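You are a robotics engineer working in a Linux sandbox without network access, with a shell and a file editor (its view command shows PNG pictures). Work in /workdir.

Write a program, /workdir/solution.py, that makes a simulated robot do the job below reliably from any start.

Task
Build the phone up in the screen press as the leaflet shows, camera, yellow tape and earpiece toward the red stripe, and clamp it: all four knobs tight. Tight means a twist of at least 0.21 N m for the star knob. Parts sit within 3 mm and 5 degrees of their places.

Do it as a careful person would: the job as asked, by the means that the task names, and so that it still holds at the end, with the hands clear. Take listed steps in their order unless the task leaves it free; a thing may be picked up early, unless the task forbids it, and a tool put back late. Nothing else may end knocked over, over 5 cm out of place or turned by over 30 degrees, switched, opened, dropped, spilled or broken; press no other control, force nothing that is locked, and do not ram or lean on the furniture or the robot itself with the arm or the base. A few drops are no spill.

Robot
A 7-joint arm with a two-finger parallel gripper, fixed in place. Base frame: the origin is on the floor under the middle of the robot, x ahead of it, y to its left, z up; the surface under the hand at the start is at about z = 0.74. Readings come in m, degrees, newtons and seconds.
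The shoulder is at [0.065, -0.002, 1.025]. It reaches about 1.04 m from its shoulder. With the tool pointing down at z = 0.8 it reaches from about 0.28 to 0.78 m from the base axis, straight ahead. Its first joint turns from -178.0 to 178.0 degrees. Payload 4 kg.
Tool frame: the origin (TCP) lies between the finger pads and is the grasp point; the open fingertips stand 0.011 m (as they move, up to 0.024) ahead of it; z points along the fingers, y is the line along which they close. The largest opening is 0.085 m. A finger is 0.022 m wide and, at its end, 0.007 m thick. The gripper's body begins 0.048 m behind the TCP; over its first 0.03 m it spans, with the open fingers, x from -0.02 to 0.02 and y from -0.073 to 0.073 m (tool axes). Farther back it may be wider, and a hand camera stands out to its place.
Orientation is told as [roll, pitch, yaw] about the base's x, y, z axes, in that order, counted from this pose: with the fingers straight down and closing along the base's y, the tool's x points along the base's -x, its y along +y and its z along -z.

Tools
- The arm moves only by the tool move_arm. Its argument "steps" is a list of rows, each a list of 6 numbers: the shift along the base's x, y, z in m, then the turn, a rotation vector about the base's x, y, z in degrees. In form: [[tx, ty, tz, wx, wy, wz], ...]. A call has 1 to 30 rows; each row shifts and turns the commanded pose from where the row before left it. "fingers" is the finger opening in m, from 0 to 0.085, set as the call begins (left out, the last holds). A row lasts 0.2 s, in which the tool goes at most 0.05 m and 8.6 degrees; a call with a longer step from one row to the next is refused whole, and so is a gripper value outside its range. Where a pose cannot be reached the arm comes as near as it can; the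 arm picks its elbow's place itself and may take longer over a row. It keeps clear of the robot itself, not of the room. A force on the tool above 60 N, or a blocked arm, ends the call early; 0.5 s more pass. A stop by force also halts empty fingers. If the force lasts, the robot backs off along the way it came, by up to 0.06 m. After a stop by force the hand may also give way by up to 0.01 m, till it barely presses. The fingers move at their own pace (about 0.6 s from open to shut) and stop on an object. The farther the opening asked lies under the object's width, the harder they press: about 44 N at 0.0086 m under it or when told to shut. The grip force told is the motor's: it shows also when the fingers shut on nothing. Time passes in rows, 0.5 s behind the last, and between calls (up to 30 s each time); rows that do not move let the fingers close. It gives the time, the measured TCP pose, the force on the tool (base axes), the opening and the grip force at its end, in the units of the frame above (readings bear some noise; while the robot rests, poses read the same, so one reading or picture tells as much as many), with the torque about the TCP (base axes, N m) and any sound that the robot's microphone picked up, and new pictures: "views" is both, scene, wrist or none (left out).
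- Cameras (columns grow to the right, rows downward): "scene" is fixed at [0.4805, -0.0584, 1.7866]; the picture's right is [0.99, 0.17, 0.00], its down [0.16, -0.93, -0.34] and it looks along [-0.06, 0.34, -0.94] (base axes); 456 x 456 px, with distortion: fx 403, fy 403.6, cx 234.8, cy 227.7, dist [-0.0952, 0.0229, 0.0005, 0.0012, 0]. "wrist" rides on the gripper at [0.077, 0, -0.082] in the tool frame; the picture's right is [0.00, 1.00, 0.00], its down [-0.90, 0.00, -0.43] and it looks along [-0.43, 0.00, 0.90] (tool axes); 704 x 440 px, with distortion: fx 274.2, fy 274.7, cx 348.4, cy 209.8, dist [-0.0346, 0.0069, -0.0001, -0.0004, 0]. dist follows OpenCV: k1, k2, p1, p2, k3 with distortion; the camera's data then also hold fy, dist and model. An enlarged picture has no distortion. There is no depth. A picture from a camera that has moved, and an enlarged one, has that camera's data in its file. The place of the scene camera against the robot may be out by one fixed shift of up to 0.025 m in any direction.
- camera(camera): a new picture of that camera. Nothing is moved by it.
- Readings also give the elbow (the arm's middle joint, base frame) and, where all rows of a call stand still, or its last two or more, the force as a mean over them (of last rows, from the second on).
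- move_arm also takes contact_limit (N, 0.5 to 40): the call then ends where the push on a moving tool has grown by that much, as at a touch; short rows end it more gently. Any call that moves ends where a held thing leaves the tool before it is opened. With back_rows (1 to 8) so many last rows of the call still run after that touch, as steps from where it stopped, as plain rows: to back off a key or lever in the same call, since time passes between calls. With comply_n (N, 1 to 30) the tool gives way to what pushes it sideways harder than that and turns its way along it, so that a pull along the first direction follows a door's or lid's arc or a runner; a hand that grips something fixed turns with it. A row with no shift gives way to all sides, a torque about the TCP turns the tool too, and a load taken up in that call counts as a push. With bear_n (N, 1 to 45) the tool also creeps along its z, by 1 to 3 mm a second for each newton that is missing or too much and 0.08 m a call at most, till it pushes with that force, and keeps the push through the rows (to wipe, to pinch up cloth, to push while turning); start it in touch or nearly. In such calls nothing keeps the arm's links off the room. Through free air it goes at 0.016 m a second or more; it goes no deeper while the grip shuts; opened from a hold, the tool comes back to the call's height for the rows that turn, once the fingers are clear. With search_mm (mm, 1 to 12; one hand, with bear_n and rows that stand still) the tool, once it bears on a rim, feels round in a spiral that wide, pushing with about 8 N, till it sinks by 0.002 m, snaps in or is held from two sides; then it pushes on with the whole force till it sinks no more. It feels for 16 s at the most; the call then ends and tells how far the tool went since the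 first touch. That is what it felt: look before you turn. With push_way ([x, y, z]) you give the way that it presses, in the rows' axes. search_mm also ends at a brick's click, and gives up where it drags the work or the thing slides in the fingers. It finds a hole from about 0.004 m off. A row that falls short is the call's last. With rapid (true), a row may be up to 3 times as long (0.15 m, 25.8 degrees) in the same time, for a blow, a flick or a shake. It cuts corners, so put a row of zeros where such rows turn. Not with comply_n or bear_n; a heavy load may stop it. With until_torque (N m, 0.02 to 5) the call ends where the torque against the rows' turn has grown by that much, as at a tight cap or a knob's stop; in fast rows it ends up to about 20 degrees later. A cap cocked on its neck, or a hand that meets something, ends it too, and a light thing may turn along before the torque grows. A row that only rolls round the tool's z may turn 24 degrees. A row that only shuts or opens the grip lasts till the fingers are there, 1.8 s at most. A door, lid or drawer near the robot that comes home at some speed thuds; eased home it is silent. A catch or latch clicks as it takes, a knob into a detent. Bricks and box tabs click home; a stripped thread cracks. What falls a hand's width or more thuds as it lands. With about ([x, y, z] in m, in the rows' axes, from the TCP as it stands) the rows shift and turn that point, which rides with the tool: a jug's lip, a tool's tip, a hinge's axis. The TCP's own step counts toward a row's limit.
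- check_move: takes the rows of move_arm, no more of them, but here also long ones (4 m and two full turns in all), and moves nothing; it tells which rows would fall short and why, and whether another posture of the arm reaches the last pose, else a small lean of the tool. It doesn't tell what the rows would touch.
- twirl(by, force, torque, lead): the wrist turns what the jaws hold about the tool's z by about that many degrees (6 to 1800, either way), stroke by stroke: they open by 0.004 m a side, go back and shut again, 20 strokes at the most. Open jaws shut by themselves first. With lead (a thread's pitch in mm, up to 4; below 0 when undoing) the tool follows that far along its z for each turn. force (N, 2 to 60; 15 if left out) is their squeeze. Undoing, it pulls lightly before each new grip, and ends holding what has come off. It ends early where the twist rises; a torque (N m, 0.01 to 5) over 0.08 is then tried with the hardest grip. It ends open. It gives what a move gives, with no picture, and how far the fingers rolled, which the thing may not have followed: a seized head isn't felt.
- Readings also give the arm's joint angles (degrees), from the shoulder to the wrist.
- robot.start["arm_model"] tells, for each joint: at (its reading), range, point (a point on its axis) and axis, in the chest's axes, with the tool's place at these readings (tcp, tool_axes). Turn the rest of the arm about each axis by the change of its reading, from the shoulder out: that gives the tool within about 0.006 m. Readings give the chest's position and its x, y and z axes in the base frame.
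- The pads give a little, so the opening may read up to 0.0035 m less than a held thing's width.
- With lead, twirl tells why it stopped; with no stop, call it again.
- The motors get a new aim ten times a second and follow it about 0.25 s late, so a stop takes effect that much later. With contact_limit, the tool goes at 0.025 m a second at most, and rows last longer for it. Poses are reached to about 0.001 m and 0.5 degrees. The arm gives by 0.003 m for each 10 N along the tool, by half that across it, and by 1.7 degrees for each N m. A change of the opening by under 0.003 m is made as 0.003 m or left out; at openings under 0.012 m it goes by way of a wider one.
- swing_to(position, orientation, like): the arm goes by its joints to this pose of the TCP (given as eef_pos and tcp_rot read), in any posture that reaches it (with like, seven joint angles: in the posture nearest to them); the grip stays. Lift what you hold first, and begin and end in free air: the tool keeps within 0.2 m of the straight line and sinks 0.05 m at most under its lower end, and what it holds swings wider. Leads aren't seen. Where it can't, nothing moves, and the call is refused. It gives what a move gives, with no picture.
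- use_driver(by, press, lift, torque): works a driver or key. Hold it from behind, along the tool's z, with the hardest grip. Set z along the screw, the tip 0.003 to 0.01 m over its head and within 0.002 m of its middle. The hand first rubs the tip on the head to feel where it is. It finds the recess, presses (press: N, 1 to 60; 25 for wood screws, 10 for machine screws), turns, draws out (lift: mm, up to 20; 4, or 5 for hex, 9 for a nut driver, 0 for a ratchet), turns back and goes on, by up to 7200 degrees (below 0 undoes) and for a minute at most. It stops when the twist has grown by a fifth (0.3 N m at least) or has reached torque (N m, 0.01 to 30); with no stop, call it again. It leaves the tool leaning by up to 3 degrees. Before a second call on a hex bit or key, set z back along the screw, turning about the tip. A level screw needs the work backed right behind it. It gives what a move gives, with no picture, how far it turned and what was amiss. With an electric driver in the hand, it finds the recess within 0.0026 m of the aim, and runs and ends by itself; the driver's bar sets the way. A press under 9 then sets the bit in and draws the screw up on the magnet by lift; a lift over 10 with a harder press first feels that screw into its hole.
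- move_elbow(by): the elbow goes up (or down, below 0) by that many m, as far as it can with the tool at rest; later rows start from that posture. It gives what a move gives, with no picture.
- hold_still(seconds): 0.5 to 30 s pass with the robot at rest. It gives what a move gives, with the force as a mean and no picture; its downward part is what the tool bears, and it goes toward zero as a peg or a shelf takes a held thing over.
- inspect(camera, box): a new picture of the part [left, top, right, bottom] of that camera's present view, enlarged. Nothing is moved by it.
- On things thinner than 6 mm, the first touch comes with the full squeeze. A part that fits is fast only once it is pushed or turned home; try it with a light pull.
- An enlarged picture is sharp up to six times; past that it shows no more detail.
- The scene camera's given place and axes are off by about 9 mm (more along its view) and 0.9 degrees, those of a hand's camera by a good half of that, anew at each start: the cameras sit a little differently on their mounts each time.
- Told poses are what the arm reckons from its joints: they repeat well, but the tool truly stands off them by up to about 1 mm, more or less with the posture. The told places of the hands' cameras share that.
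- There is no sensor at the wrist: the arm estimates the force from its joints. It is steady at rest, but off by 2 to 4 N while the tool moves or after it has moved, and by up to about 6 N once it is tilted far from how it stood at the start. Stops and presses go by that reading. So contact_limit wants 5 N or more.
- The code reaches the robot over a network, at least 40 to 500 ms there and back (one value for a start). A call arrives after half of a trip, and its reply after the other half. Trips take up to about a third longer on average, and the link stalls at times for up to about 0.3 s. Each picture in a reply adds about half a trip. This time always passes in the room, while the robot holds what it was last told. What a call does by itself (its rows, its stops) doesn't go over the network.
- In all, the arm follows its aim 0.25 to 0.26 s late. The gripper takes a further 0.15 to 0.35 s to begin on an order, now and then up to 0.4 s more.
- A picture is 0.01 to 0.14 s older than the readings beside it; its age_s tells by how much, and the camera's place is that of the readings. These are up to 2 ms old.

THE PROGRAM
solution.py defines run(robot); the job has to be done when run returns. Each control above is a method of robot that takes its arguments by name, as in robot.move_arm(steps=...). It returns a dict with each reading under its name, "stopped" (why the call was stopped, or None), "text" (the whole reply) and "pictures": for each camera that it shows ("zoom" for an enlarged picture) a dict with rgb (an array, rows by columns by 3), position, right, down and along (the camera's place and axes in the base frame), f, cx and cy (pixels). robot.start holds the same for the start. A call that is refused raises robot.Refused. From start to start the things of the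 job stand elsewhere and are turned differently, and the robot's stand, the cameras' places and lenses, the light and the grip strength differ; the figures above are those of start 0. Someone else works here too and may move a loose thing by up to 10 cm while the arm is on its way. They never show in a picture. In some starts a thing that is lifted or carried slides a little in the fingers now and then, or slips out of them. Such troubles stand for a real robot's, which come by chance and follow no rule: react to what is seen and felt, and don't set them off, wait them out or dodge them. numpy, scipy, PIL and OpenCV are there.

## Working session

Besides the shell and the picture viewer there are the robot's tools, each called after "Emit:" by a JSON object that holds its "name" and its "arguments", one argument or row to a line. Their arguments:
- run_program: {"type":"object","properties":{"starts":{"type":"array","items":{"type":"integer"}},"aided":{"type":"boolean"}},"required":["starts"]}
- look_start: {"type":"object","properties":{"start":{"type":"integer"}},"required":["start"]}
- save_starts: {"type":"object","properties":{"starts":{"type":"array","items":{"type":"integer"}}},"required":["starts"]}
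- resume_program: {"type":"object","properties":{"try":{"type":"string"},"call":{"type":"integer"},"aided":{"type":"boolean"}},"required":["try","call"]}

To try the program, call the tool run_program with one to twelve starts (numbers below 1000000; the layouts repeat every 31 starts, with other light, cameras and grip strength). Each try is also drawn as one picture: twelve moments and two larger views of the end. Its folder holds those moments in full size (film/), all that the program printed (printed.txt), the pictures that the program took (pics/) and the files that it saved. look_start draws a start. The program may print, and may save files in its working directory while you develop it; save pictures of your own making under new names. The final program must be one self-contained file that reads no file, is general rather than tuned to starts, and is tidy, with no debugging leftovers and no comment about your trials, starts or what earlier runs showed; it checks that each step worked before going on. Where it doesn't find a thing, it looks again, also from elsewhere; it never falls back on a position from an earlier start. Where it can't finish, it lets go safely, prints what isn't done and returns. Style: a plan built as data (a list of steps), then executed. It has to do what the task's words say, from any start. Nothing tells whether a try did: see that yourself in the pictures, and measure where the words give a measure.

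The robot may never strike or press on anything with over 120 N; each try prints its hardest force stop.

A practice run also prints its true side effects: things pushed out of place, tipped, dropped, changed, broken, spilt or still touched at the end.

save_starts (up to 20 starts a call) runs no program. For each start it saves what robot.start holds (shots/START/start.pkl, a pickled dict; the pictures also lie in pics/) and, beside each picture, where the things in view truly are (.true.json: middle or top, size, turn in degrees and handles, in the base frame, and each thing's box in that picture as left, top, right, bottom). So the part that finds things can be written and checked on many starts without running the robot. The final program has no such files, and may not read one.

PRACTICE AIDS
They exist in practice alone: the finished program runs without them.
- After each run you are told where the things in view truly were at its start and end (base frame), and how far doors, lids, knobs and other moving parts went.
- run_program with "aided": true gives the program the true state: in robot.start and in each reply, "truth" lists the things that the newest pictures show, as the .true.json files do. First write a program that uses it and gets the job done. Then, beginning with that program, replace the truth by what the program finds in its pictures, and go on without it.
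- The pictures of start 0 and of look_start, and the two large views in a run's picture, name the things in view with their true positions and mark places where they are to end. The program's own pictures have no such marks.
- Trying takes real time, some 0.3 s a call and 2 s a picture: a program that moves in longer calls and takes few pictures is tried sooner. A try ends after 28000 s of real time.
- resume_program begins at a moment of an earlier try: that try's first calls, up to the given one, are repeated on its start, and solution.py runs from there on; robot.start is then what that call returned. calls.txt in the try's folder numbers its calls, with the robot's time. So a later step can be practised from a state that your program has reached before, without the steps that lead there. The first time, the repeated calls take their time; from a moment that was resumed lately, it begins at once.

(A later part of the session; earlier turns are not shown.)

```bash
cd /workdir; wc -l src/*.py; cat dev/build.sh; cat src/00_head.py src/10_geometry.py src/20_vision.py
```

```text
    29 src/00_head.py
   142 src/10_geometry.py
   281 src/20_vision.py
    84 src/25_chart.py
   117 src/30_models.py
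   100 src/40_hand.py
   158 src/45_recognise.py
   187 src/50_arm.py
    80 src/55_grips.py
    54 src/58_plan.py
   192 src/60_bench.py
   146 src/65_move.py
    91 src/70_find.py
   122 src/75_choose.py
   343 src/80_work.py
  2126 total
#!/bin/bash
cd /workdir; cat src/*.py "$@" > solution.py; python3 -m py_compile solution.py && wc -l solution.py
"""Build the phone up in the screen press and clamp it.

The job is a list of steps (PLAN). Every step finds its part with the hand camera, fits a
model of it to the pictures, grips it, measures how it sits in the fingers, sets it in and
looks at the result. Lengths are in metres and angles in degrees; shapes are given in mm.
"""
from collections import Counter
from dataclasses import dataclass, field
from functools import lru_cache
from itertools import product

import cv2
import numpy as np
from scipy.optimize import least_squares
from scipy.spatial import ConvexHull
from scipy.spatial.transform import Rotation

MM = 0.001
X, Y, Z = np.eye(3)


class Trouble(Exception):
    """A step did not work out."""


class Slip(Trouble):
    """The part has left the fingers."""


# ---------------------------------------------------------------- geometry

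def unit(v):
    v = np.asarray(v, float)
    return v / np.maximum(np.linalg.norm(v, axis=-1, keepdims=True), 1e-12)


def turn(axis, degrees):
    return cv2.Rodrigues(unit(axis) * np.radians(degrees))[0]


def rotvec(R):
    return Rotation.from_matrix(R).as_rotvec()


def pose(R=np.eye(3), p=(0, 0, 0)):
    T = np.eye(4)
    T[:3, :3], T[:3, 3] = R, p
    return T


def flat(x, y, z=0.0, yaw=0.0):
    return pose(turn(Z, yaw), (x, y, z))


def inv(T):
    return pose(T[:3, :3].T, -T[:3, :3].T @ T[:3, 3])


def apply(T, points):
    return np.asarray(points, float) @ T[:3, :3].T + T[:3, 3]


def shifted(T, by):
    return pose(T[:3, :3], T[:3, 3] + by)


def nudged(T, d):
    """T after a shift d[:3] and a turn d[3:] (radians) about its own origin, in outer axes."""
    return pose(cv2.Rodrigues(np.array(d[3:], float))[0] @ T[:3, :3], T[:3, 3] + d[:3])


def difference(A, B):
    """The d for which nudged(B, d) is A."""
    return np.r_[A[:3, 3] - B[:3, 3], rotvec(A[:3, :3] @ B[:3, :3].T)]


def apart(A, B):
    d = difference(A, B)
    return np.linalg.norm(d[:3]), np.degrees(np.linalg.norm(d[3:]))


def gap(a, b):
    """The distance between two points as seen from above."""
    return np.hypot(a[0] - b[0], a[1] - b[1])


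def angle(a, b):
    return np.degrees(np.arccos(np.clip(unit(a) @ unit(b), -1, 1)))


def heading(v):
    return np.degrees(np.arctan2(v[1], v[0]))


def aligning(a, b):
    """The least turn that brings direction a to direction b."""
    axis = np.cross(a, b)
    if np.linalg.norm(axis) < 1e-9:
        axis = np.cross(a, X if abs(unit(a)[0]) < 0.9 else Y)
    return turn(axis, angle(a, b))


def levelled(T):
    return pose(aligning(T[:3, 2], Z) @ T[:3, :3], T[:3, 3])


def rect(x0, x1, y0, y1, z):
    return np.array([[x0, y0, z], [x1, y0, z], [x1, y1, z], [x0, y1, z]], float) * MM


def circle(x, y, radius, z, n=32):
    a = np.arange(n) * 2 * np.pi / n
    return np.c_[x + radius * np.cos(a), y + radius * np.sin(a), np.full(n, z)] * MM


def rounded(half_x, half_y, radius, z):
    a = np.radians(np.linspace(0, 90, 5))
    corners = [(1, 1), (-1, 1), (-1, -1), (1, -1)]
    return np.vstack([np.c_[sx * (half_x - radius) + radius * np.cos(a + k * np.pi / 2),
                            sy * (half_y - radius) + radius * np.sin(a + k * np.pi / 2),
                            np.full(5, z)] for k, (sx, sy) in enumerate(corners)]) * MM


class Solid:
    """A convex body, given by rings of corner points; `tint` is the channel it stands out in."""

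    def __init__(self, *rings, tint=None):
        self.points, self.tint = np.vstack(rings), tint
        self.planes = np.unique(ConvexHull(self.points).equations.round(7), axis=0)

    def hides(self, eye, points, margin=-0.12 * MM):
        """Which points lie behind the body or in it, as seen from the eye."""
        start = self.planes[:, :3] @ eye + self.planes[:, 3] - margin
        slope = (points - eye) @ self.planes[:, :3].T
        slope[np.abs(slope) < 1e-12] = 1e-12
        t = -start / slope
        enter = np.where(slope < 0, t, 0).max(1)
        leave = np.where(slope > 0, t, 1).min(1)
        return np.maximum(enter, 0) < np.minimum(leave, 1)


def block(x0, x1, y0, y1, z0, z1, tint=None):
    return Solid(rect(x0, x1, y0, y1, z0), rect(x0, x1, y0, y1, z1), tint=tint)


def cylinder(x, y, radius, z0, z1, tint=None, n=32):
    return Solid(circle(x, y, radius, z0, n), circle(x, y, radius, z1, n), tint=tint)


@dataclass
class Mark:
    """A flat patch, counter-clockwise about its face's normal, that stands out in a channel."""
    ring: np.ndarray
    tint: str
    sides: tuple = None


@dataclass(eq=False)
class Shape:
    """A thing's model. `pattern` lists the patches of paint that it shows from above."""
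    solids: list
    marks: list = field(default_factory=list)
    pitch: float = 1.5 * MM
    pattern: list = None

    def __post_init__(self):
        self.points = np.vstack([s.points for s in self.solids])
        self.middle = (self.points.min(0) + self.points.max(0)) / 2
        self.radius = np.linalg.norm(self.points - self.middle, axis=1).max()


# ---------------------------------------------------------------- pictures

def _ratio(a, b):
    return (a - b) / (a + b + 16)


CHANNELS = {
    'light': lambda r, g, b: np.log(r + g + b + 40) / 3,
    'dark': lambda r, g, b: -np.log(r + g + b + 40) / 3,
    'blue': lambda r, g, b: _ratio(b, 0.75 * g + 0.25 * r),
    'yellow': lambda r, g, b: _ratio(np.minimum(g, 1.2 * r), b),
    'red': lambda r, g, b: _ratio(r, g),
    'warm': lambda r, g, b: _ratio(r, b),
    'grey': lambda r, g, b: -np.hypot(r - 1.06 * g, b - 0.96 * g) / (r + g + 16),
}


class View:
    """A picture with its camera. `mount` corrects the told camera pose, in the camera's axes."""

    def __init__(self, picture, mount=np.eye(4), hand=()):
        self.rgb = picture['rgb']
        self.size = np.array(self.rgb.shape[1::-1])
        axes = np.column_stack([picture['right'], picture['down'], picture['along']])
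        self.told = pose(Rotation.from_matrix(axes).as_matrix(), picture['position'])
        self.T = self.told @ mount
        self.f = np.array([picture['f'], picture.get('fy', picture['f'])])
        self.c = np.array([picture['cx'], picture['cy']])
        self.dist = np.array(picture.get('dist', np.zeros(5)), float)
        self.hand = list(hand)
        self._cache = {}

    @property
    def eye(self):
        return self.T[:3, 3]

    def project(self, points):
        d = (np.asarray(points, float) - self.eye) @ self.T[:3, :3]
        depth = np.maximum(d[..., 2], 1e-4)
        x, y = d[..., 0] / depth, d[..., 1] / depth
        if self.dist.any():
            k1, k2, p1, p2, k3 = self.dist
            r2 = np.minimum(x * x + y * y, 3.0)
            gain = 1 + r2 * (k1 + r2 * (k2 + r2 * k3))
            x, y = (x * gain + 2 * p1 * x * y + p2 * (r2 + 2 * x * x),
                    y * gain + 2 * p2 * x * y + p1 * (r2 + 2 * y * y))
        return np.stack([x, y], -1) * self.f + self.c

    def rays(self, pixels):
        pixels = (np.asarray(pixels, float).reshape(-1, 1, 2) - self.c) / self.f
        xy = cv2.undistortPoints(pixels, np.eye(3), self.dist)[:, 0]
        return unit(np.c_[xy, np.ones(len(xy))] @ self.T[:3, :3].T)

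    def on_level(self, pixels, z):
        rays = self.rays(pixels)
        return self.eye + rays * (z - self.eye[2]) / np.minimum(rays[:, 2:], -1e-3)

    def scale(self, point):
        """Pixels per metre at a point."""
        return self.f[0] / max((point - self.eye) @ self.T[:3, 2], 0.01)

    def shows(self, pixels, border=0):
        return ((pixels >= border) & (pixels <= self.size - 1 - border)).all(-1)

    def smooth(self, blur):
        if ('rgb', blur) not in self._cache:
            self._cache['rgb', blur] = cv2.GaussianBlur(self.rgb.astype(np.float32), (0, 0), blur)
        return self._cache['rgb', blur]

    def channel(self, tint, blur=0.8):
        if (tint, blur) not in self._cache:
            rgb = self.smooth(blur)
            if tint == 'any':
                colour = [CHANNELS[c](*cv2.split(rgb)) for c in ('light', 'red', 'warm')]
                self._cache[tint, blur] = np.dstack(colour)
            else:
                self._cache[tint, blur] = CHANNELS[tint](*cv2.split(rgb))
        return self._cache[tint, blur]

    def sample(self, image, pixels):
        pixels = pixels.astype(np.float32)
        return cv2.remap(image, pixels[..., 0], pixels[..., 1], cv2.INTER_LINEAR,
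                         borderMode=cv2.BORDER_REPLICATE)

    def cover(self, placed, grow=0):
        """The mask of the pixels that placed solids, [(solid, pose), ...], cover."""
        mask = np.zeros(self.rgb.shape[:2], np.uint8)
        for solid, T in placed:
            pixels = np.clip(self.project(apply(T, solid.points)), -5000, 5000)
            cv2.fillConvexPoly(mask, cv2.convexHull(np.int32(np.round(pixels * 8))), 1, shift=3)
        if grow:
            mask = cv2.dilate(mask, np.ones((2 * grow + 1,) * 2, np.uint8))
        return mask > 0


def placed(shape, T):
    return [(solid, T) for solid in shape.solids]


def along_ring(ring, pitch, sides=None):
    """Evenly spread points on a closed ring, and the ring's direction at each."""
    steps = np.roll(ring, -1, 0) - ring
    ends = np.cumsum(np.linalg.norm(steps, axis=1))
    count = max(16, int(ends[-1] / pitch))
    at = (np.arange(count) + 0.5) * ends[-1] / count
    side = np.searchsorted(ends, at)
    if sides is not None:
        at, side = at[np.isin(side, sides)], side[np.isin(side, sides)]
    way = unit(steps[side])
    return ring[side] + steps[side] - way * (ends[side] - at)[:, None], way


def edges_in_view(shape, T, view, others=()):
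    """Visible points on a shape's edges: (points, pixels, outward normals, channels)."""
    eye = apply(inv(T), view.eye)
    points, ways, tints = [], [], []
    for solid in shape.solids:
        if solid.tint:
            pixels = view.project(apply(T, solid.points)).astype(np.float32)
            ring = solid.points[cv2.convexHull(pixels, clockwise=True, returnPoints=False)[:, 0]]
            if len(ring) < 3:
                continue
            p, way = along_ring(ring, shape.pitch)
            outside = p + unit(np.cross(way, eye - p)) * 0.4 * MM
            free = np.ones(len(p), bool)
            for other in shape.solids:
                if other is not solid:
                    reach = 2.0 if other.tint == solid.tint else 1.0
                    free &= ~other.hides(eye, eye + (outside - eye) * reach, 0)
            points.append(p[free]), ways.append(way[free]), tints.append([solid.tint] * free.sum())
    for mark in shape.marks:
        normal = unit(np.cross(mark.ring, np.roll(mark.ring, -1, 0)).sum(0))
        if normal @ unit(eye - mark.ring.mean(0)) > 0.15:
            p, way = along_ring(mark.ring, shape.pitch, mark.sides)
            free = ~np.any([solid.hides(eye, p) for solid in shape.solids], 0)
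            points.append(p[free]), ways.append(way[free]), tints.append([mark.tint] * free.sum())
    if not points:
        return np.zeros((0, 3)), np.zeros((0, 2)), np.zeros((0, 2)), np.zeros(0, str)
    points, ways, tints = np.vstack(points), np.vstack(ways), np.array(sum(tints, []), str)
    world = apply(T, points)
    pixels = view.project(world)
    tangent = view.project(apply(T, points + ways * 0.1 * MM)) - pixels
    keep = view.shows(pixels, 4)
    for solid, where in list(others) + view.hand:
        back = inv(where)
        keep &= ~solid.hides(apply(back, view.eye), apply(back, world), 0.4 * MM)
    normals = unit(np.c_[-tangent[:, 1], tangent[:, 0]])
    return points[keep], pixels[keep], normals[keep], tints[keep]


def find_edges(view, pixels, normals, tints, reach):
    """For each point, the offset (pixels) to the edge along its normal and the edge's contrast."""
    step = max(0.5, reach / 14)
    blur = next((b for b in (0.7, 1.4, 2.8) if b >= step), 5.6)
    span = max(1, int(round(1.3 * blur / step)))
    half = int(np.ceil(reach / step)) + 1
    offsets = np.arange(-half - span, half + span + 1) * step
    sideways = np.c_[normals[:, 1], -normals[:, 0]] * 1.5 * blur
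    line = pixels[:, None] + normals[:, None] * offsets[:, None]
    drop = np.zeros((len(pixels), 2 * half + 1))
    for tint in set(tints):
        some = tints == tint
        image = view.channel(tint.lstrip('-'), blur)
        profile = sum(view.sample(image, line[some] + k * sideways[some, None]) for k in (-1, 0, 1)) / 3
        change = profile[:, :-2 * span] - profile[:, 2 * span:]
        sign = -1 if tint.startswith('-') else 1
        drop[some] = np.linalg.norm(change, axis=2) if tint == 'any' else sign * change
    offsets = offsets[span + 1:-span - 1]
    before, here, after = drop[:, :-2], drop[:, 1:-1], drop[:, 2:]
    peaks = np.where((here >= before) & (here > after), np.maximum(here, 0), 0)
    best = (np.sqrt(peaks) * np.exp(-0.5 * (offsets / reach) ** 2)).argmax(1)
    a, b, c = (v[np.arange(len(best)), best] for v in (before, here, after))
    fine = np.clip(0.5 * (a - c) / np.minimum(a - 2 * b + c, -1e-9), -0.5, 0.5)
    return offsets[best] + fine * step, peaks[np.arange(len(best)), best]


@dataclass
class Matches:
    """Edge points of a shape, each with the line in a picture that it was found on."""
    view: View
    points: np.ndarray
    normals: np.ndarray
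    lines: np.ndarray
    weights: np.ndarray
    scale: float

    def errors(self, T):
        pixels = self.view.project(apply(T, self.points))
        return ((pixels * self.normals).sum(1) - self.lines) / self.scale


def match(shape, T, view, reach, others=()):
    points, pixels, normals, tints = edges_in_view(shape, T, view, others)
    scale = view.scale(apply(T, shape.middle))
    offsets, contrast = np.zeros((2, len(points)))
    if len(points):
        offsets, contrast = find_edges(view, pixels, normals, tints, max(reach * scale, 2.0))
    weights = np.clip((contrast - 0.012) / 0.04, 0, 1)
    return Matches(view, points, normals, (pixels * normals).sum(1) + offsets, weights, scale)


@dataclass
class Fit:
    T: np.ndarray
    score: float
    count: int


def best_of(fits):
    return max(fits, key=lambda result: result.score)


def belief(T, shift, spin, axes=np.eye(3)):
    """A prior: pose T, within so many mm along and so many degrees about each of the axes."""
    stiff = np.zeros((6, 6))
    stiff[:3, :3] = (axes / (np.array(shift) * MM)).T
    stiff[3:, 3:] = (axes / np.radians(spin)).T
    return T, stiff


def fit(shape, T, views, reaches=(4, 2, 1, 0.5), prior=None, others=(), slack=0.0):
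    """Refine a pose until the shape's edges lie on those in the pictures.

    `reaches` tell how far (mm) edges are looked for, `slack` how far (mm) a camera may stand off.
    """
    centre, stiff = prior or belief(T, (30, 30, 30), (60, 60, 60))
    offsets = np.zeros((len(views), 3))
    known = np.diag(np.r_[np.zeros(6), np.full(offsets.size, (max(slack, 1e-3) * MM) ** -2.0)])
    known[:6, :6] = stiff.T @ stiff
    for reach in np.array(reaches) * MM:
        found = [match(shape, shifted(T, by), view, reach, others) for view, by in zip(views, offsets)]
        weights = np.concatenate([m.weights for m in found])
        source = np.concatenate([np.full(len(m.points), k) for k, m in enumerate(found)])
        pixel = np.array([1 / m.scale for m in found])[source]
        if weights.sum() < 6:
            return Fit(T, 0.0, len(weights))

        def errors(T):
            return np.concatenate([m.errors(shifted(T, by)) for m, by in zip(found, offsets)])

        for tolerance in (0.6, 0.35, 0.2, 0.2):
            e = errors(T)
            J = np.column_stack([(errors(nudged(T, d)) - e) / 1e-5 for d in np.eye(6) * 1e-5])
            J = np.hstack([J] + [J[:, :3] * (source == k)[:, None] for k in range(len(views))])
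            width = np.maximum(reach * tolerance, 0.6 * pixel)
            w = weights / (1 + (e / width) ** 2) ** 2 / (0.25 * MM + pixel + 0.3 * reach) ** 2
            now = np.r_[difference(T, centre), offsets.ravel()]
            d = -np.linalg.solve(J.T @ (J * w[:, None]) + known, J.T @ (w * e) + known @ now)
            T, offsets = nudged(T, d[:6]), offsets + d[6:].reshape(-1, 3)
    good = (np.abs(errors(T)) < 0.12 * MM + 0.7 * pixel) & (weights > 0.15)
    return Fit(T, good.mean(), len(good))


def slide(shape, T, views, spread, others=(), axes=(X, Y)):
    """Shift a pose by up to `spread` mm along two axes, to where its edges meet the most contrast."""
    step = max(0.8, spread / 12) * MM
    ticks = np.arange(-spread * MM, spread * MM + step / 2, step)
    shifts = np.array(list(product(ticks, ticks))) @ np.array(axes)
    total, count = np.zeros(len(shifts)), 0
    for view in views:
        points, pixels, normals, tints = edges_in_view(shape, T, view, others)
        span = 0.6 * step * view.scale(apply(T, shape.middle))
        blur = next((b for b in (0.7, 1.4, 2.8) if b >= 0.6 * span), 5.6)
        for tint in set(tints):
            some = np.flatnonzero(tints == tint)[::2]
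            line = view.project(apply(T, points[some]) + shifts[:, None])
            image = view.channel(tint.lstrip('-'), blur)
            change = view.sample(image, line - normals[some] * span) - view.sample(image, line + normals[some] * span)
            change = np.linalg.norm(change, axis=2) if tint == 'any' else -change if tint[0] == '-' else change
            total += np.sqrt(np.clip((change - 0.008) / 0.06, 0, 1)).sum(1)
            count += len(some)
    return Fit(shifted(T, shifts[total.argmax()]), total.max() / max(count, 1), count)


def locate(shape, T, views, spread, prior, others=(), yaws=(0,), axes=(X, Y)):
    """Fit a shape that lies within `spread` mm of a pose."""
    first = best_of(slide(shape, T @ flat(0, 0, 0, yaw), views, spread, others, axes) for yaw in yaws)
    reaches = [reach for reach in (3, 1.5) if reach < spread / 3] + [1.2, 0.7, 0.4]
    return fit(shape, first.T, views, reaches, prior, others, 0.4 if len(views) > 1 else 0)
```

```bash
cd /workdir; cat src/25_chart.py src/30_models.py src/40_hand.py
```

```text
PAINTS = ('table', 'wood', 'blue', 'yellow', 'red', 'plain', 'white', 'black')


@lru_cache(maxsize=8)
def paints(view, blur=0.7):
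    """For each pixel, how well it fits each of the PAINTS, from 0 to 1."""
    r, g, b = cv2.split(view.smooth(blur) + 6)
    red, blue, light = np.log(r / g), np.log(b / g), np.log(r + g + b)

    def above(value, low, high):
        return np.clip((value - low) / (high - low), 0, 1)

    shares = {'blue': above(blue, 0.1, 0.22) * above(-red, 0.0, 0.15),
              'yellow': above(-blue - 2 * red, 0.2, 0.4) * above(red, -0.15, -0.05) * above(-blue, 0.25, 0.4),
              'red': above(red + 0.5 * blue, 0.25, 0.4)}
    rest = 1 - np.maximum.reduce(list(shares.values()))
    shares['table'] = rest * above(-red, 0.08, 0.18)
    shares['wood'] = rest * above(red - blue, 0.28, 0.42) * above(red, 0.0, 0.1)
    ground = light[np.maximum(shares['table'], shares['wood']) > 0.9]
    light = light - np.median(ground if len(ground) > 100 else light)
    shares['black'] = above(-light, 0.55, 0.9) * rest
    shares['plain'] = np.maximum(rest - shares['table'] - shares['wood'], shares['black'])
    shares['white'] = shares['plain'] * above(light, -0.1, 0.2)
    return np.dstack([shares[name] for name in PAINTS])


class Chart:
    """The paints in some views, laid out as seen from above on the level of `middle`."""

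    def __init__(self, views, middle, half, cell=2 * MM, screens=()):
        ticks = np.arange(-half, half, cell)
        self.cell, self.points = cell, middle + np.stack(np.meshgrid(ticks, ticks, [0.0]), -1)[:, :, 0]
        total = np.zeros(self.points.shape[:2] + (len(PAINTS),), np.float32)
        weight = np.zeros(self.points.shape[:2], np.float32)
        for view in views:
            pixels, rays = view.project(self.points), unit(self.points - view.eye)
            hidden = view.cover(view.hand, 5).astype(np.float32)
            seen = view.shows(pixels, 2) & (view.sample(hidden, pixels) == 0) & (rays @ view.T[:3, 2] > 0.4)
            for solid, T in screens:
                seen[seen] = ~solid.hides(apply(inv(T), view.eye), apply(inv(T), self.points[seen]), 4 * MM)
            w = np.float32(seen * rays[..., 2] ** 20)
            shares = paints(view)
            total += np.dstack([view.sample(shares[..., k:k + 4], pixels) for k in (0, 4)]) * w[..., None]
            weight += w
        self.seen = weight > 1e-9
        self.shares = dict(zip(PAINTS, np.moveaxis(total / np.maximum(weight, 1e-9)[..., None], 2, 0)))
        self.shares['ground'] = np.minimum(self.shares['table'] + self.shares['wood'], 1)

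    def inside(self, T, half_x, half_y):
        """Which cells lie in a rectangle (mm) about a pose."""
        return (np.abs(apply(inv(T), self.points)[..., :2]) < np.array([half_x, half_y]) * MM).all(-1)

    def find(self, pattern, allowed, step=4):
        """The pose that best fits a pattern of (paint, x0, x1, y0, y1) patches, and its score."""
        rows, columns = np.nonzero(allowed & (self.shares[pattern[0][0]] > 0.3))
        if not len(rows):
            return np.eye(4), 0.0
        pad = int(max(np.abs(patch[1:]).max() for patch in pattern) * 1.5 * MM / self.cell) + 2
        width = allowed.shape[1] + 2 * pad
        cells = (rows + pad) * width + columns + pad
        maps = {patch[0]: np.pad(cv2.GaussianBlur(self.shares[patch[0]], (0, 0), 1), pad).ravel()
                for patch in pattern}
        spots = [np.stack(np.meshgrid(np.linspace(x0, x1, int(np.clip((x1 - x0) / 6, 1, 5)) + 1),
                                      np.linspace(y0, y1, int(np.clip((y1 - y0) / 6, 1, 5)) + 1)), -1).reshape(-1, 2)
                 for _, x0, x1, y0, y1 in pattern]
        first = spots[0].mean(0)

        def search(cells, yaws):
            best = 0.0, cells[0], 0.0
            for yaw in yaws:
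                R, score = turn(Z, yaw)[:2, :2], 1.0
                for patch, points in zip(pattern, spots):
                    offsets = np.int64(np.round((points - first) @ R.T * MM / self.cell)) @ [1, width]
                    score = score * (0.1 + 0.9 * maps[patch[0]].take(cells[:, None] + offsets, mode='clip').mean(1))
                best = max(best, (score.max(), cells[score.argmax()], yaw))
            return best

        _, cell, yaw = search(cells[::1 + len(cells) // 3000], np.arange(-180, 180, step))
        near = np.hypot(cells // width - cell // width, cells % width - cell % width) < 10
        score, cell, yaw = search(cells[near], yaw + np.arange(-2 * step, 2 * step, 0.5))
        T = flat(*self.points[cell // width - pad, cell % width - pad], yaw) @ flat(*-first * MM)
        return T, score ** (1 / len(pattern))


# ---------------------------------------------------------------- the things, in mm

CORNERS = ((-1, -1), (1, -1), (1, 1), (-1, 1))
HOLES = [(65.5 * a, 32.5 * b) for a, b in CORNERS]
STUDS = [(32.0 * a, 47.0 * b) for a, b in CORNERS]
STUD_TOP, PRESS_HEIGHT, WOOD_HEIGHT, REST_HEIGHT = 47.5, 18.0, 8.0, 16.0

# The press has its origin in the middle of its top, and x toward the red stripe.
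PRESS = Shape(
    [block(-95, 95, -66, 66, -PRESS_HEIGHT, 0)]
    + [block(x - 10, x + 10, -12, 12, -PRESS_HEIGHT, -9) for x in (-105, 105)]
    + [cylinder(x, y, 4, 0, STUD_TOP - 1, n=12) for x, y in STUDS],
    [Mark(rect(x - 3.2, x + 3.2, y - 3.2, y + 3.2, 0), 'dark') for x, y in HOLES]
    + [Mark(rect(79, 91, -62, 62, 0.1), 'red'), Mark(rect(-95, 95, -66, 66, 0), 'any')]
    + [Mark(circle(x, y, 3.1, STUD_TOP, 16), 'any') for x, y in STUDS],
    pitch=2 * MM,
    pattern=[('red', 82, 88, -56, 56), ('plain', -88, 72, -58, 58), ('plain', 99, 110, -6, 6),
             ('ground', -88, 88, 74, 80), ('ground', -88, 88, -80, -74), ('ground', 101, 106, 20, 60)])

# The tray, the rack and the leaflet have their origin on the table.
_RIM = [('table', -130, 130, 144, 148), ('table', -130, 130, -148, -144), ('table', 144, 148, -130, 130),
        ('table', -148, -144, -130, 130), ('wood', -130, 130, 134, 136), ('wood', -130, 130, -136, -134),
        ('wood', 134, 136, -130, 130), ('wood', -136, -134, -130, 130)]
TRAY = Shape([block(-140, 140, -140, 140, 0, WOOD_HEIGHT, 'red')]
             + [block(x - 5, x + 5, y - 23, y + 23, 0, REST_HEIGHT) for x in (18, 106) for y in (-89, 2, 93)]
             + [block(-96, -72, y - 4, y + 4, 0, REST_HEIGHT) for y in (-70, -46, 40, 64)], pitch=5 * MM,
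             pattern=[('wood', -30, -20, -5, 5), ('red', 10, 114, 72, 112), ('black', 25, 99, -16, 20)] + _RIM)
RACK = Shape([block(-140, 140, -140, 140, 0, WOOD_HEIGHT, 'red'), block(-126, 126, -123, -87, 0, 21)]
             + [block(-125, -39, y - 7, y + 7, 0, REST_HEIGHT) for y in (20, 80)], pitch=5 * MM,
             pattern=[('wood', -5, 5, -5, 5), ('plain', -114, -106, 10, 90), ('plain', -58, -50, 10, 90)] + _RIM)
LEAFLET_LEAN = pose(turn(X, 50))
LEAFLET = Shape([Solid(apply(LEAFLET_LEAN, rect(-212, 212, 0, 340, 1)), rect(-212, 212, 0, 220, 0))],
                [Mark(apply(LEAFLET_LEAN, rect(-210, 210, 0, 335, 1.5)), 'grey', (0, 1, 3))], pitch=6 * MM,
                pattern=[('white', -10, 10, 5, 10), ('white', -200, -100, 5, 10), ('white', 100, 200, 5, 10),
                         ('ground', -200, -100, -12, -6), ('ground', 100, 200, -12, -6),
                         ('ground', -226, -218, 0, 8), ('ground', 218, 226, 0, 8)])


def _stop_arm(x0, x1, y0, y1):
    return Solid(rect(x0, x1, y0, y1, 0), rect(x0, x1, y0, y1, 12),
                 rect(x0 + 1.5, x1 - 1.5, y0 + 1.5, y1 - 1.5, 13.5), tint='blue')


# A corner stop has its origin at the root of its peg, and its arms along x and y.
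STOP = Shape(
    [_stop_arm(-6, 15, -6, 3), _stop_arm(-6, 3, 1.5, 15),
     Solid(rect(-3, 3, -3, 3, 0), rect(-3, 3, -3, 3, -8.3), rect(-1.8, 1.8, -1.8, 1.8, -9.5), tint='blue')],
    pitch=0.8 * MM)

# The other parts have their origin in the middle of their underside.
HOUSING = Shape(
    [block(-60, 60, -27, 27, 0, 2), block(-59, 59, 25.8, 29, 0, 8), block(-59, 59, -29, -25.8, 0, 8),
     block(58.8, 62, -26, 26, 0, 8), block(-62, -58.8, -26, 26, 0, 8),
     block(16.2, 20.4, -26, 26, 0, 6.5), block(-59, -42, -26, 26, 0, 6.9)],
    [Mark(rounded(62, 29, 4, 8), 'any'), Mark(rect(-58.8, 58.8, -25.8, 25.8, 8), 'any'),
     Mark(rect(-30.05, -21.85, -20, 20, 2.2), 'light'), Mark(rect(-4.05, 4.15, -20, 20, 2.2), 'light'),
     Mark(rect(-57.8, -43.7, -23.1, 23.1, 7.1), 'blue')], pitch=2 * MM,
    pattern=[('blue', -55, -47, -19, 19), ('plain', -38, 55, -20, 20), ('white', -27, -25, -15, 15),
             ('white', -1, 1, -15, 15)])

BOARD = Shape(
    [block(-18.5, 18.5, -25.1, 25.1, 0.2, 1.3, 'blue'), block(-16.5, 6.6, -22.1, 22.1, 1.3, 4.1),
     block(8, 16.8, 11.5, 20.3, 1.3, 4.4), block(9.3, 15.7, -20.2, -3.9, 1.3, 2.6)],
    [Mark(rect(-16.5, 6.6, -22.1, 22.1, 4.1), '-blue'), Mark(rect(8, 16.8, 11.5, 20.3, 4.4), 'any'),
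     Mark(rect(9.3, 15.7, -20.2, -3.9, 2.6), 'warm')], pitch=1.2 * MM,
    pattern=[('plain', -13, 3, -18, 18), ('blue', 10, 16, 0, 8), ('ground', 23, 26, -22, 22),
             ('ground', -26, -23, -22, 22), ('ground', -15, 15, 30, 33), ('ground', -15, 15, -33, -30)])

BATTERY = Shape(
    [Solid(rect(-28.2, 28.2, -25, 25, 0.2), rect(-28.2, 28.2, -25, 25, 4.2),
           rect(-27.8, 27.8, -24.6, 24.6, 4.55), tint='any')],
    [Mark(rect(-26.3, 19.1, -23.1, 23.1, 4.6), 'any', (0, 2, 3)),
     Mark(rect(19.1, 27.9, -24.5, 24.5, 4.6), 'yellow')],
    pattern=[('yellow', 22, 25, -20, 20), ('white', -23, 15, -20, 20), ('plain', -23, -20, -20, 20)])

SCREEN = Shape(
    [Solid(rounded(62, 29, 4, 0), rounded(62, 29, 4, 3.2), tint='any')],
    [Mark(rect(-44.3, 44.1, -24.1, 24.1, 3.3), 'dark'), Mark(rect(50.9, 53.1, -7.4, 7.4, 3.3), 'dark'),
     Mark(rect(-55.3, -49.9, -7.6, 7.6, 3.3), 'dark'), Mark(circle(52.4, 14.4, 1.7, 3.3, 16), 'dark')],
    pitch=2 * MM,
    pattern=[('black', -40, 40, -20, 20), ('white', 48, 59, -25, -12), ('white', 48, 59, 18, 25),
             ('white', -59, -48, -25, -12), ('white', -59, -48, 12, 25)])

PAD = Shape([block(-62, 62, -29, 29, 0, 8.8, 'red')], pitch=2 * MM,
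            pattern=[('red', -40, 40, -24, 24), ('red', 50, 58, -25, 25), ('red', -58, -50, -25, 25)])
SQUASHED_PAD = Shape([block(-62, 62, -27.5, 27.5, 0, 8.8, 'red')], pitch=2 * MM)

BAR = Shape(
    [block(-10, 10, -60, 60, 0, 10, 'any')],
    [Mark(rect(-10, 10, -60, 60, 10), 'any')] + [Mark(circle(0, y, 4.8, 10), 'any') for y in (-47, 47)],
    pattern=[('plain', -6, 6, -38, 38), ('plain', -6, 6, 54, 56), ('plain', -6, 6, -56, -54),
             ('ground', 16, 19, -50, 50), ('ground', -19, -16, -50, 50),
             ('ground', -6, 6, 67, 70), ('ground', -6, 6, -70, -67)])

SPACER = Shape(
    [cylinder(0, 0, 9.5, 0, 10, 'yellow')],
    [Mark(circle(0, 0, 4.6, 10), 'any'), Mark(circle(0, 0, 4.6, 0)[::-1], 'any')], pitch=0.8 * MM)


def _star(degrees, z, inset=0.0):
    a = np.radians(degrees)
    radius = 13.2 + 1.47 * np.cos(6 * a) - inset
    return np.c_[radius * np.cos(a), radius * np.sin(a), np.full(len(a), z)] * MM


def _star_piece(degrees):
    return Solid(_star(degrees, 8.5, 0.5), _star(degrees, 9), _star(degrees, 19.5), _star(degrees, 20, 0.5),
                 tint='dark')


_LOBE = np.array([-25, -12, -6, 0, 6, 12, 25])
KNOB = Shape(
    [_star_piece(np.r_[_LOBE, _LOBE + 180] + k) for k in (0, 60, 120)]
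    + [_star_piece(np.r_[25:360:60, 35:360:60]), cylinder(0, 0, 7.4, 0, 8.5, 'yellow', 24)],
    [Mark(circle(0, 0, 7.4, 0)[::-1], 'any'), Mark(_star(np.arange(0, 360, 4), 20, 0.3), 'any')], pitch=0.9 * MM)


# ---------------------------------------------------------------- the hand, and what is in its way

DOWN = np.diag([-1.0, 1.0, -1.0])


def fingertip(opening):
    """How far the fingertips stand ahead of the TCP; they move on an arc as they shut."""
    return np.sqrt(0.0575 ** 2 - (opening / 2 - 0.0057) ** 2) - 0.033


@lru_cache(maxsize=None)
def _hand_solids(opening):
    face, tip = opening / 2, fingertip(opening * MM) / MM
    solids = []
    for side in (-1, 1):
        pad = [(face, tip), (face + 7.5, tip), (face + 7.5, tip - 38), (face, tip - 38)]
        links = [(face, tip - 36), (face + 12, tip - 36), (face + 33, tip - 43), (face + 35, tip - 51),
                 (72, -68), (72, -92), (min(face, 20), -92)]
        for outline, half in ((pad, 11), (links, 19)):
            solids.append(Solid(np.array([(x, side * y, z) for y, z in outline for x in (-half, half)]) * MM))
    return solids + [block(-20, 20, -40, 40, -92, -48)]


def hand_solids(opening):
    """Finger, links, finger, links and palm, in the tool's frame."""
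    return _hand_solids(round(opening / MM * 2) / 2)


WRIST = [Solid(circle(0, 0, 30, -62, 12), circle(0, 0, 44, -80, 12), circle(0, 0, 46, -320, 12)),
         block(40, 104, -26, 26, -118, -68), block(-72, -30, -24, 24, -125, -72),
         block(30, 90, -50, 50, -175, -135)]


def skin(solid, pitch):
    """Points all over a solid's surface."""
    points = []
    for corners in solid.points[ConvexHull(solid.points).simplices]:
        n = int(np.ceil(np.linalg.norm(corners - np.roll(corners, 1, 0), axis=1).max() / pitch))
        shares = np.array([(i, j, n - i - j) for i in range(n + 1) for j in range(n + 1 - i)]) / n
        points.append(shares @ corners)
    points = np.vstack([solid.points] + points)
    keep = np.unique(np.round(points / pitch), axis=0, return_index=True)[1]
    return np.vstack([solid.points, points[keep]])


@lru_cache(maxsize=None)
def _hand_skin(opening):
    pitches = [3 * MM, 7 * MM, 3 * MM, 7 * MM, 9 * MM]
    return np.vstack([skin(s, p) for s, p in zip(_hand_solids(opening), pitches)]
                     + [skin(s, 14 * MM) for s in WRIST])


def hand_skin(opening):
    return _hand_skin(round(opening / MM))


@lru_cache(maxsize=None)
def part_skin(shape):
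    return np.vstack([skin(solid, 3 * MM) for solid in shape.solids])


@dataclass
class Box:
    """An obstacle: a box about a pose, its upright edges rounded by `radius`."""
    T: np.ndarray
    half: np.ndarray
    radius: float = 0.0

    def distance(self, points):
        over = np.abs((points - self.T[:3, 3]) @ self.T[:3, :3]) - self.half
        a, b = over[:, 0] + self.radius, over[:, 1] + self.radius
        side = np.hypot(np.maximum(a, 0), np.maximum(b, 0)) + np.minimum(np.maximum(a, b), 0) - self.radius
        up = over[:, 2]
        return np.hypot(np.maximum(side, 0), np.maximum(up, 0)) + np.minimum(np.maximum(side, up), 0)


def boxes(solids, T):
    """Obstacles for solids at a pose."""
    result = []
    for solid in solids:
        low, high = solid.points.min(0), solid.points.max(0)
        half = (high - low) / 2
        widest = np.linalg.norm(solid.points[:, :2] - (low + high)[:2] / 2, axis=1).max()
        radius = half[:2].min() if widest < 1.05 * half[:2].max() and half[:2].min() > 0.8 * widest else 0.0
        result.append(Box(T @ pose(p=(low + high) / 2), half, radius))
    return result


def clearance(points, obstacles, enough=0.02):
    """The least distance from the points to the obstacles, up to `enough`."""
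    low, high, least = points.min(0), points.max(0), enough
    for box in obstacles:
        span = np.abs(box.T[:3, :3]) @ box.half + max(least, 0)
        a, b = box.T[:3, 3] - span, box.T[:3, 3] + span
        if (a < high).all() and (b > low).all():
            near = points[points[:, 2] < b[2]]
            least = min(least, box.distance(near).min())
    return least
```

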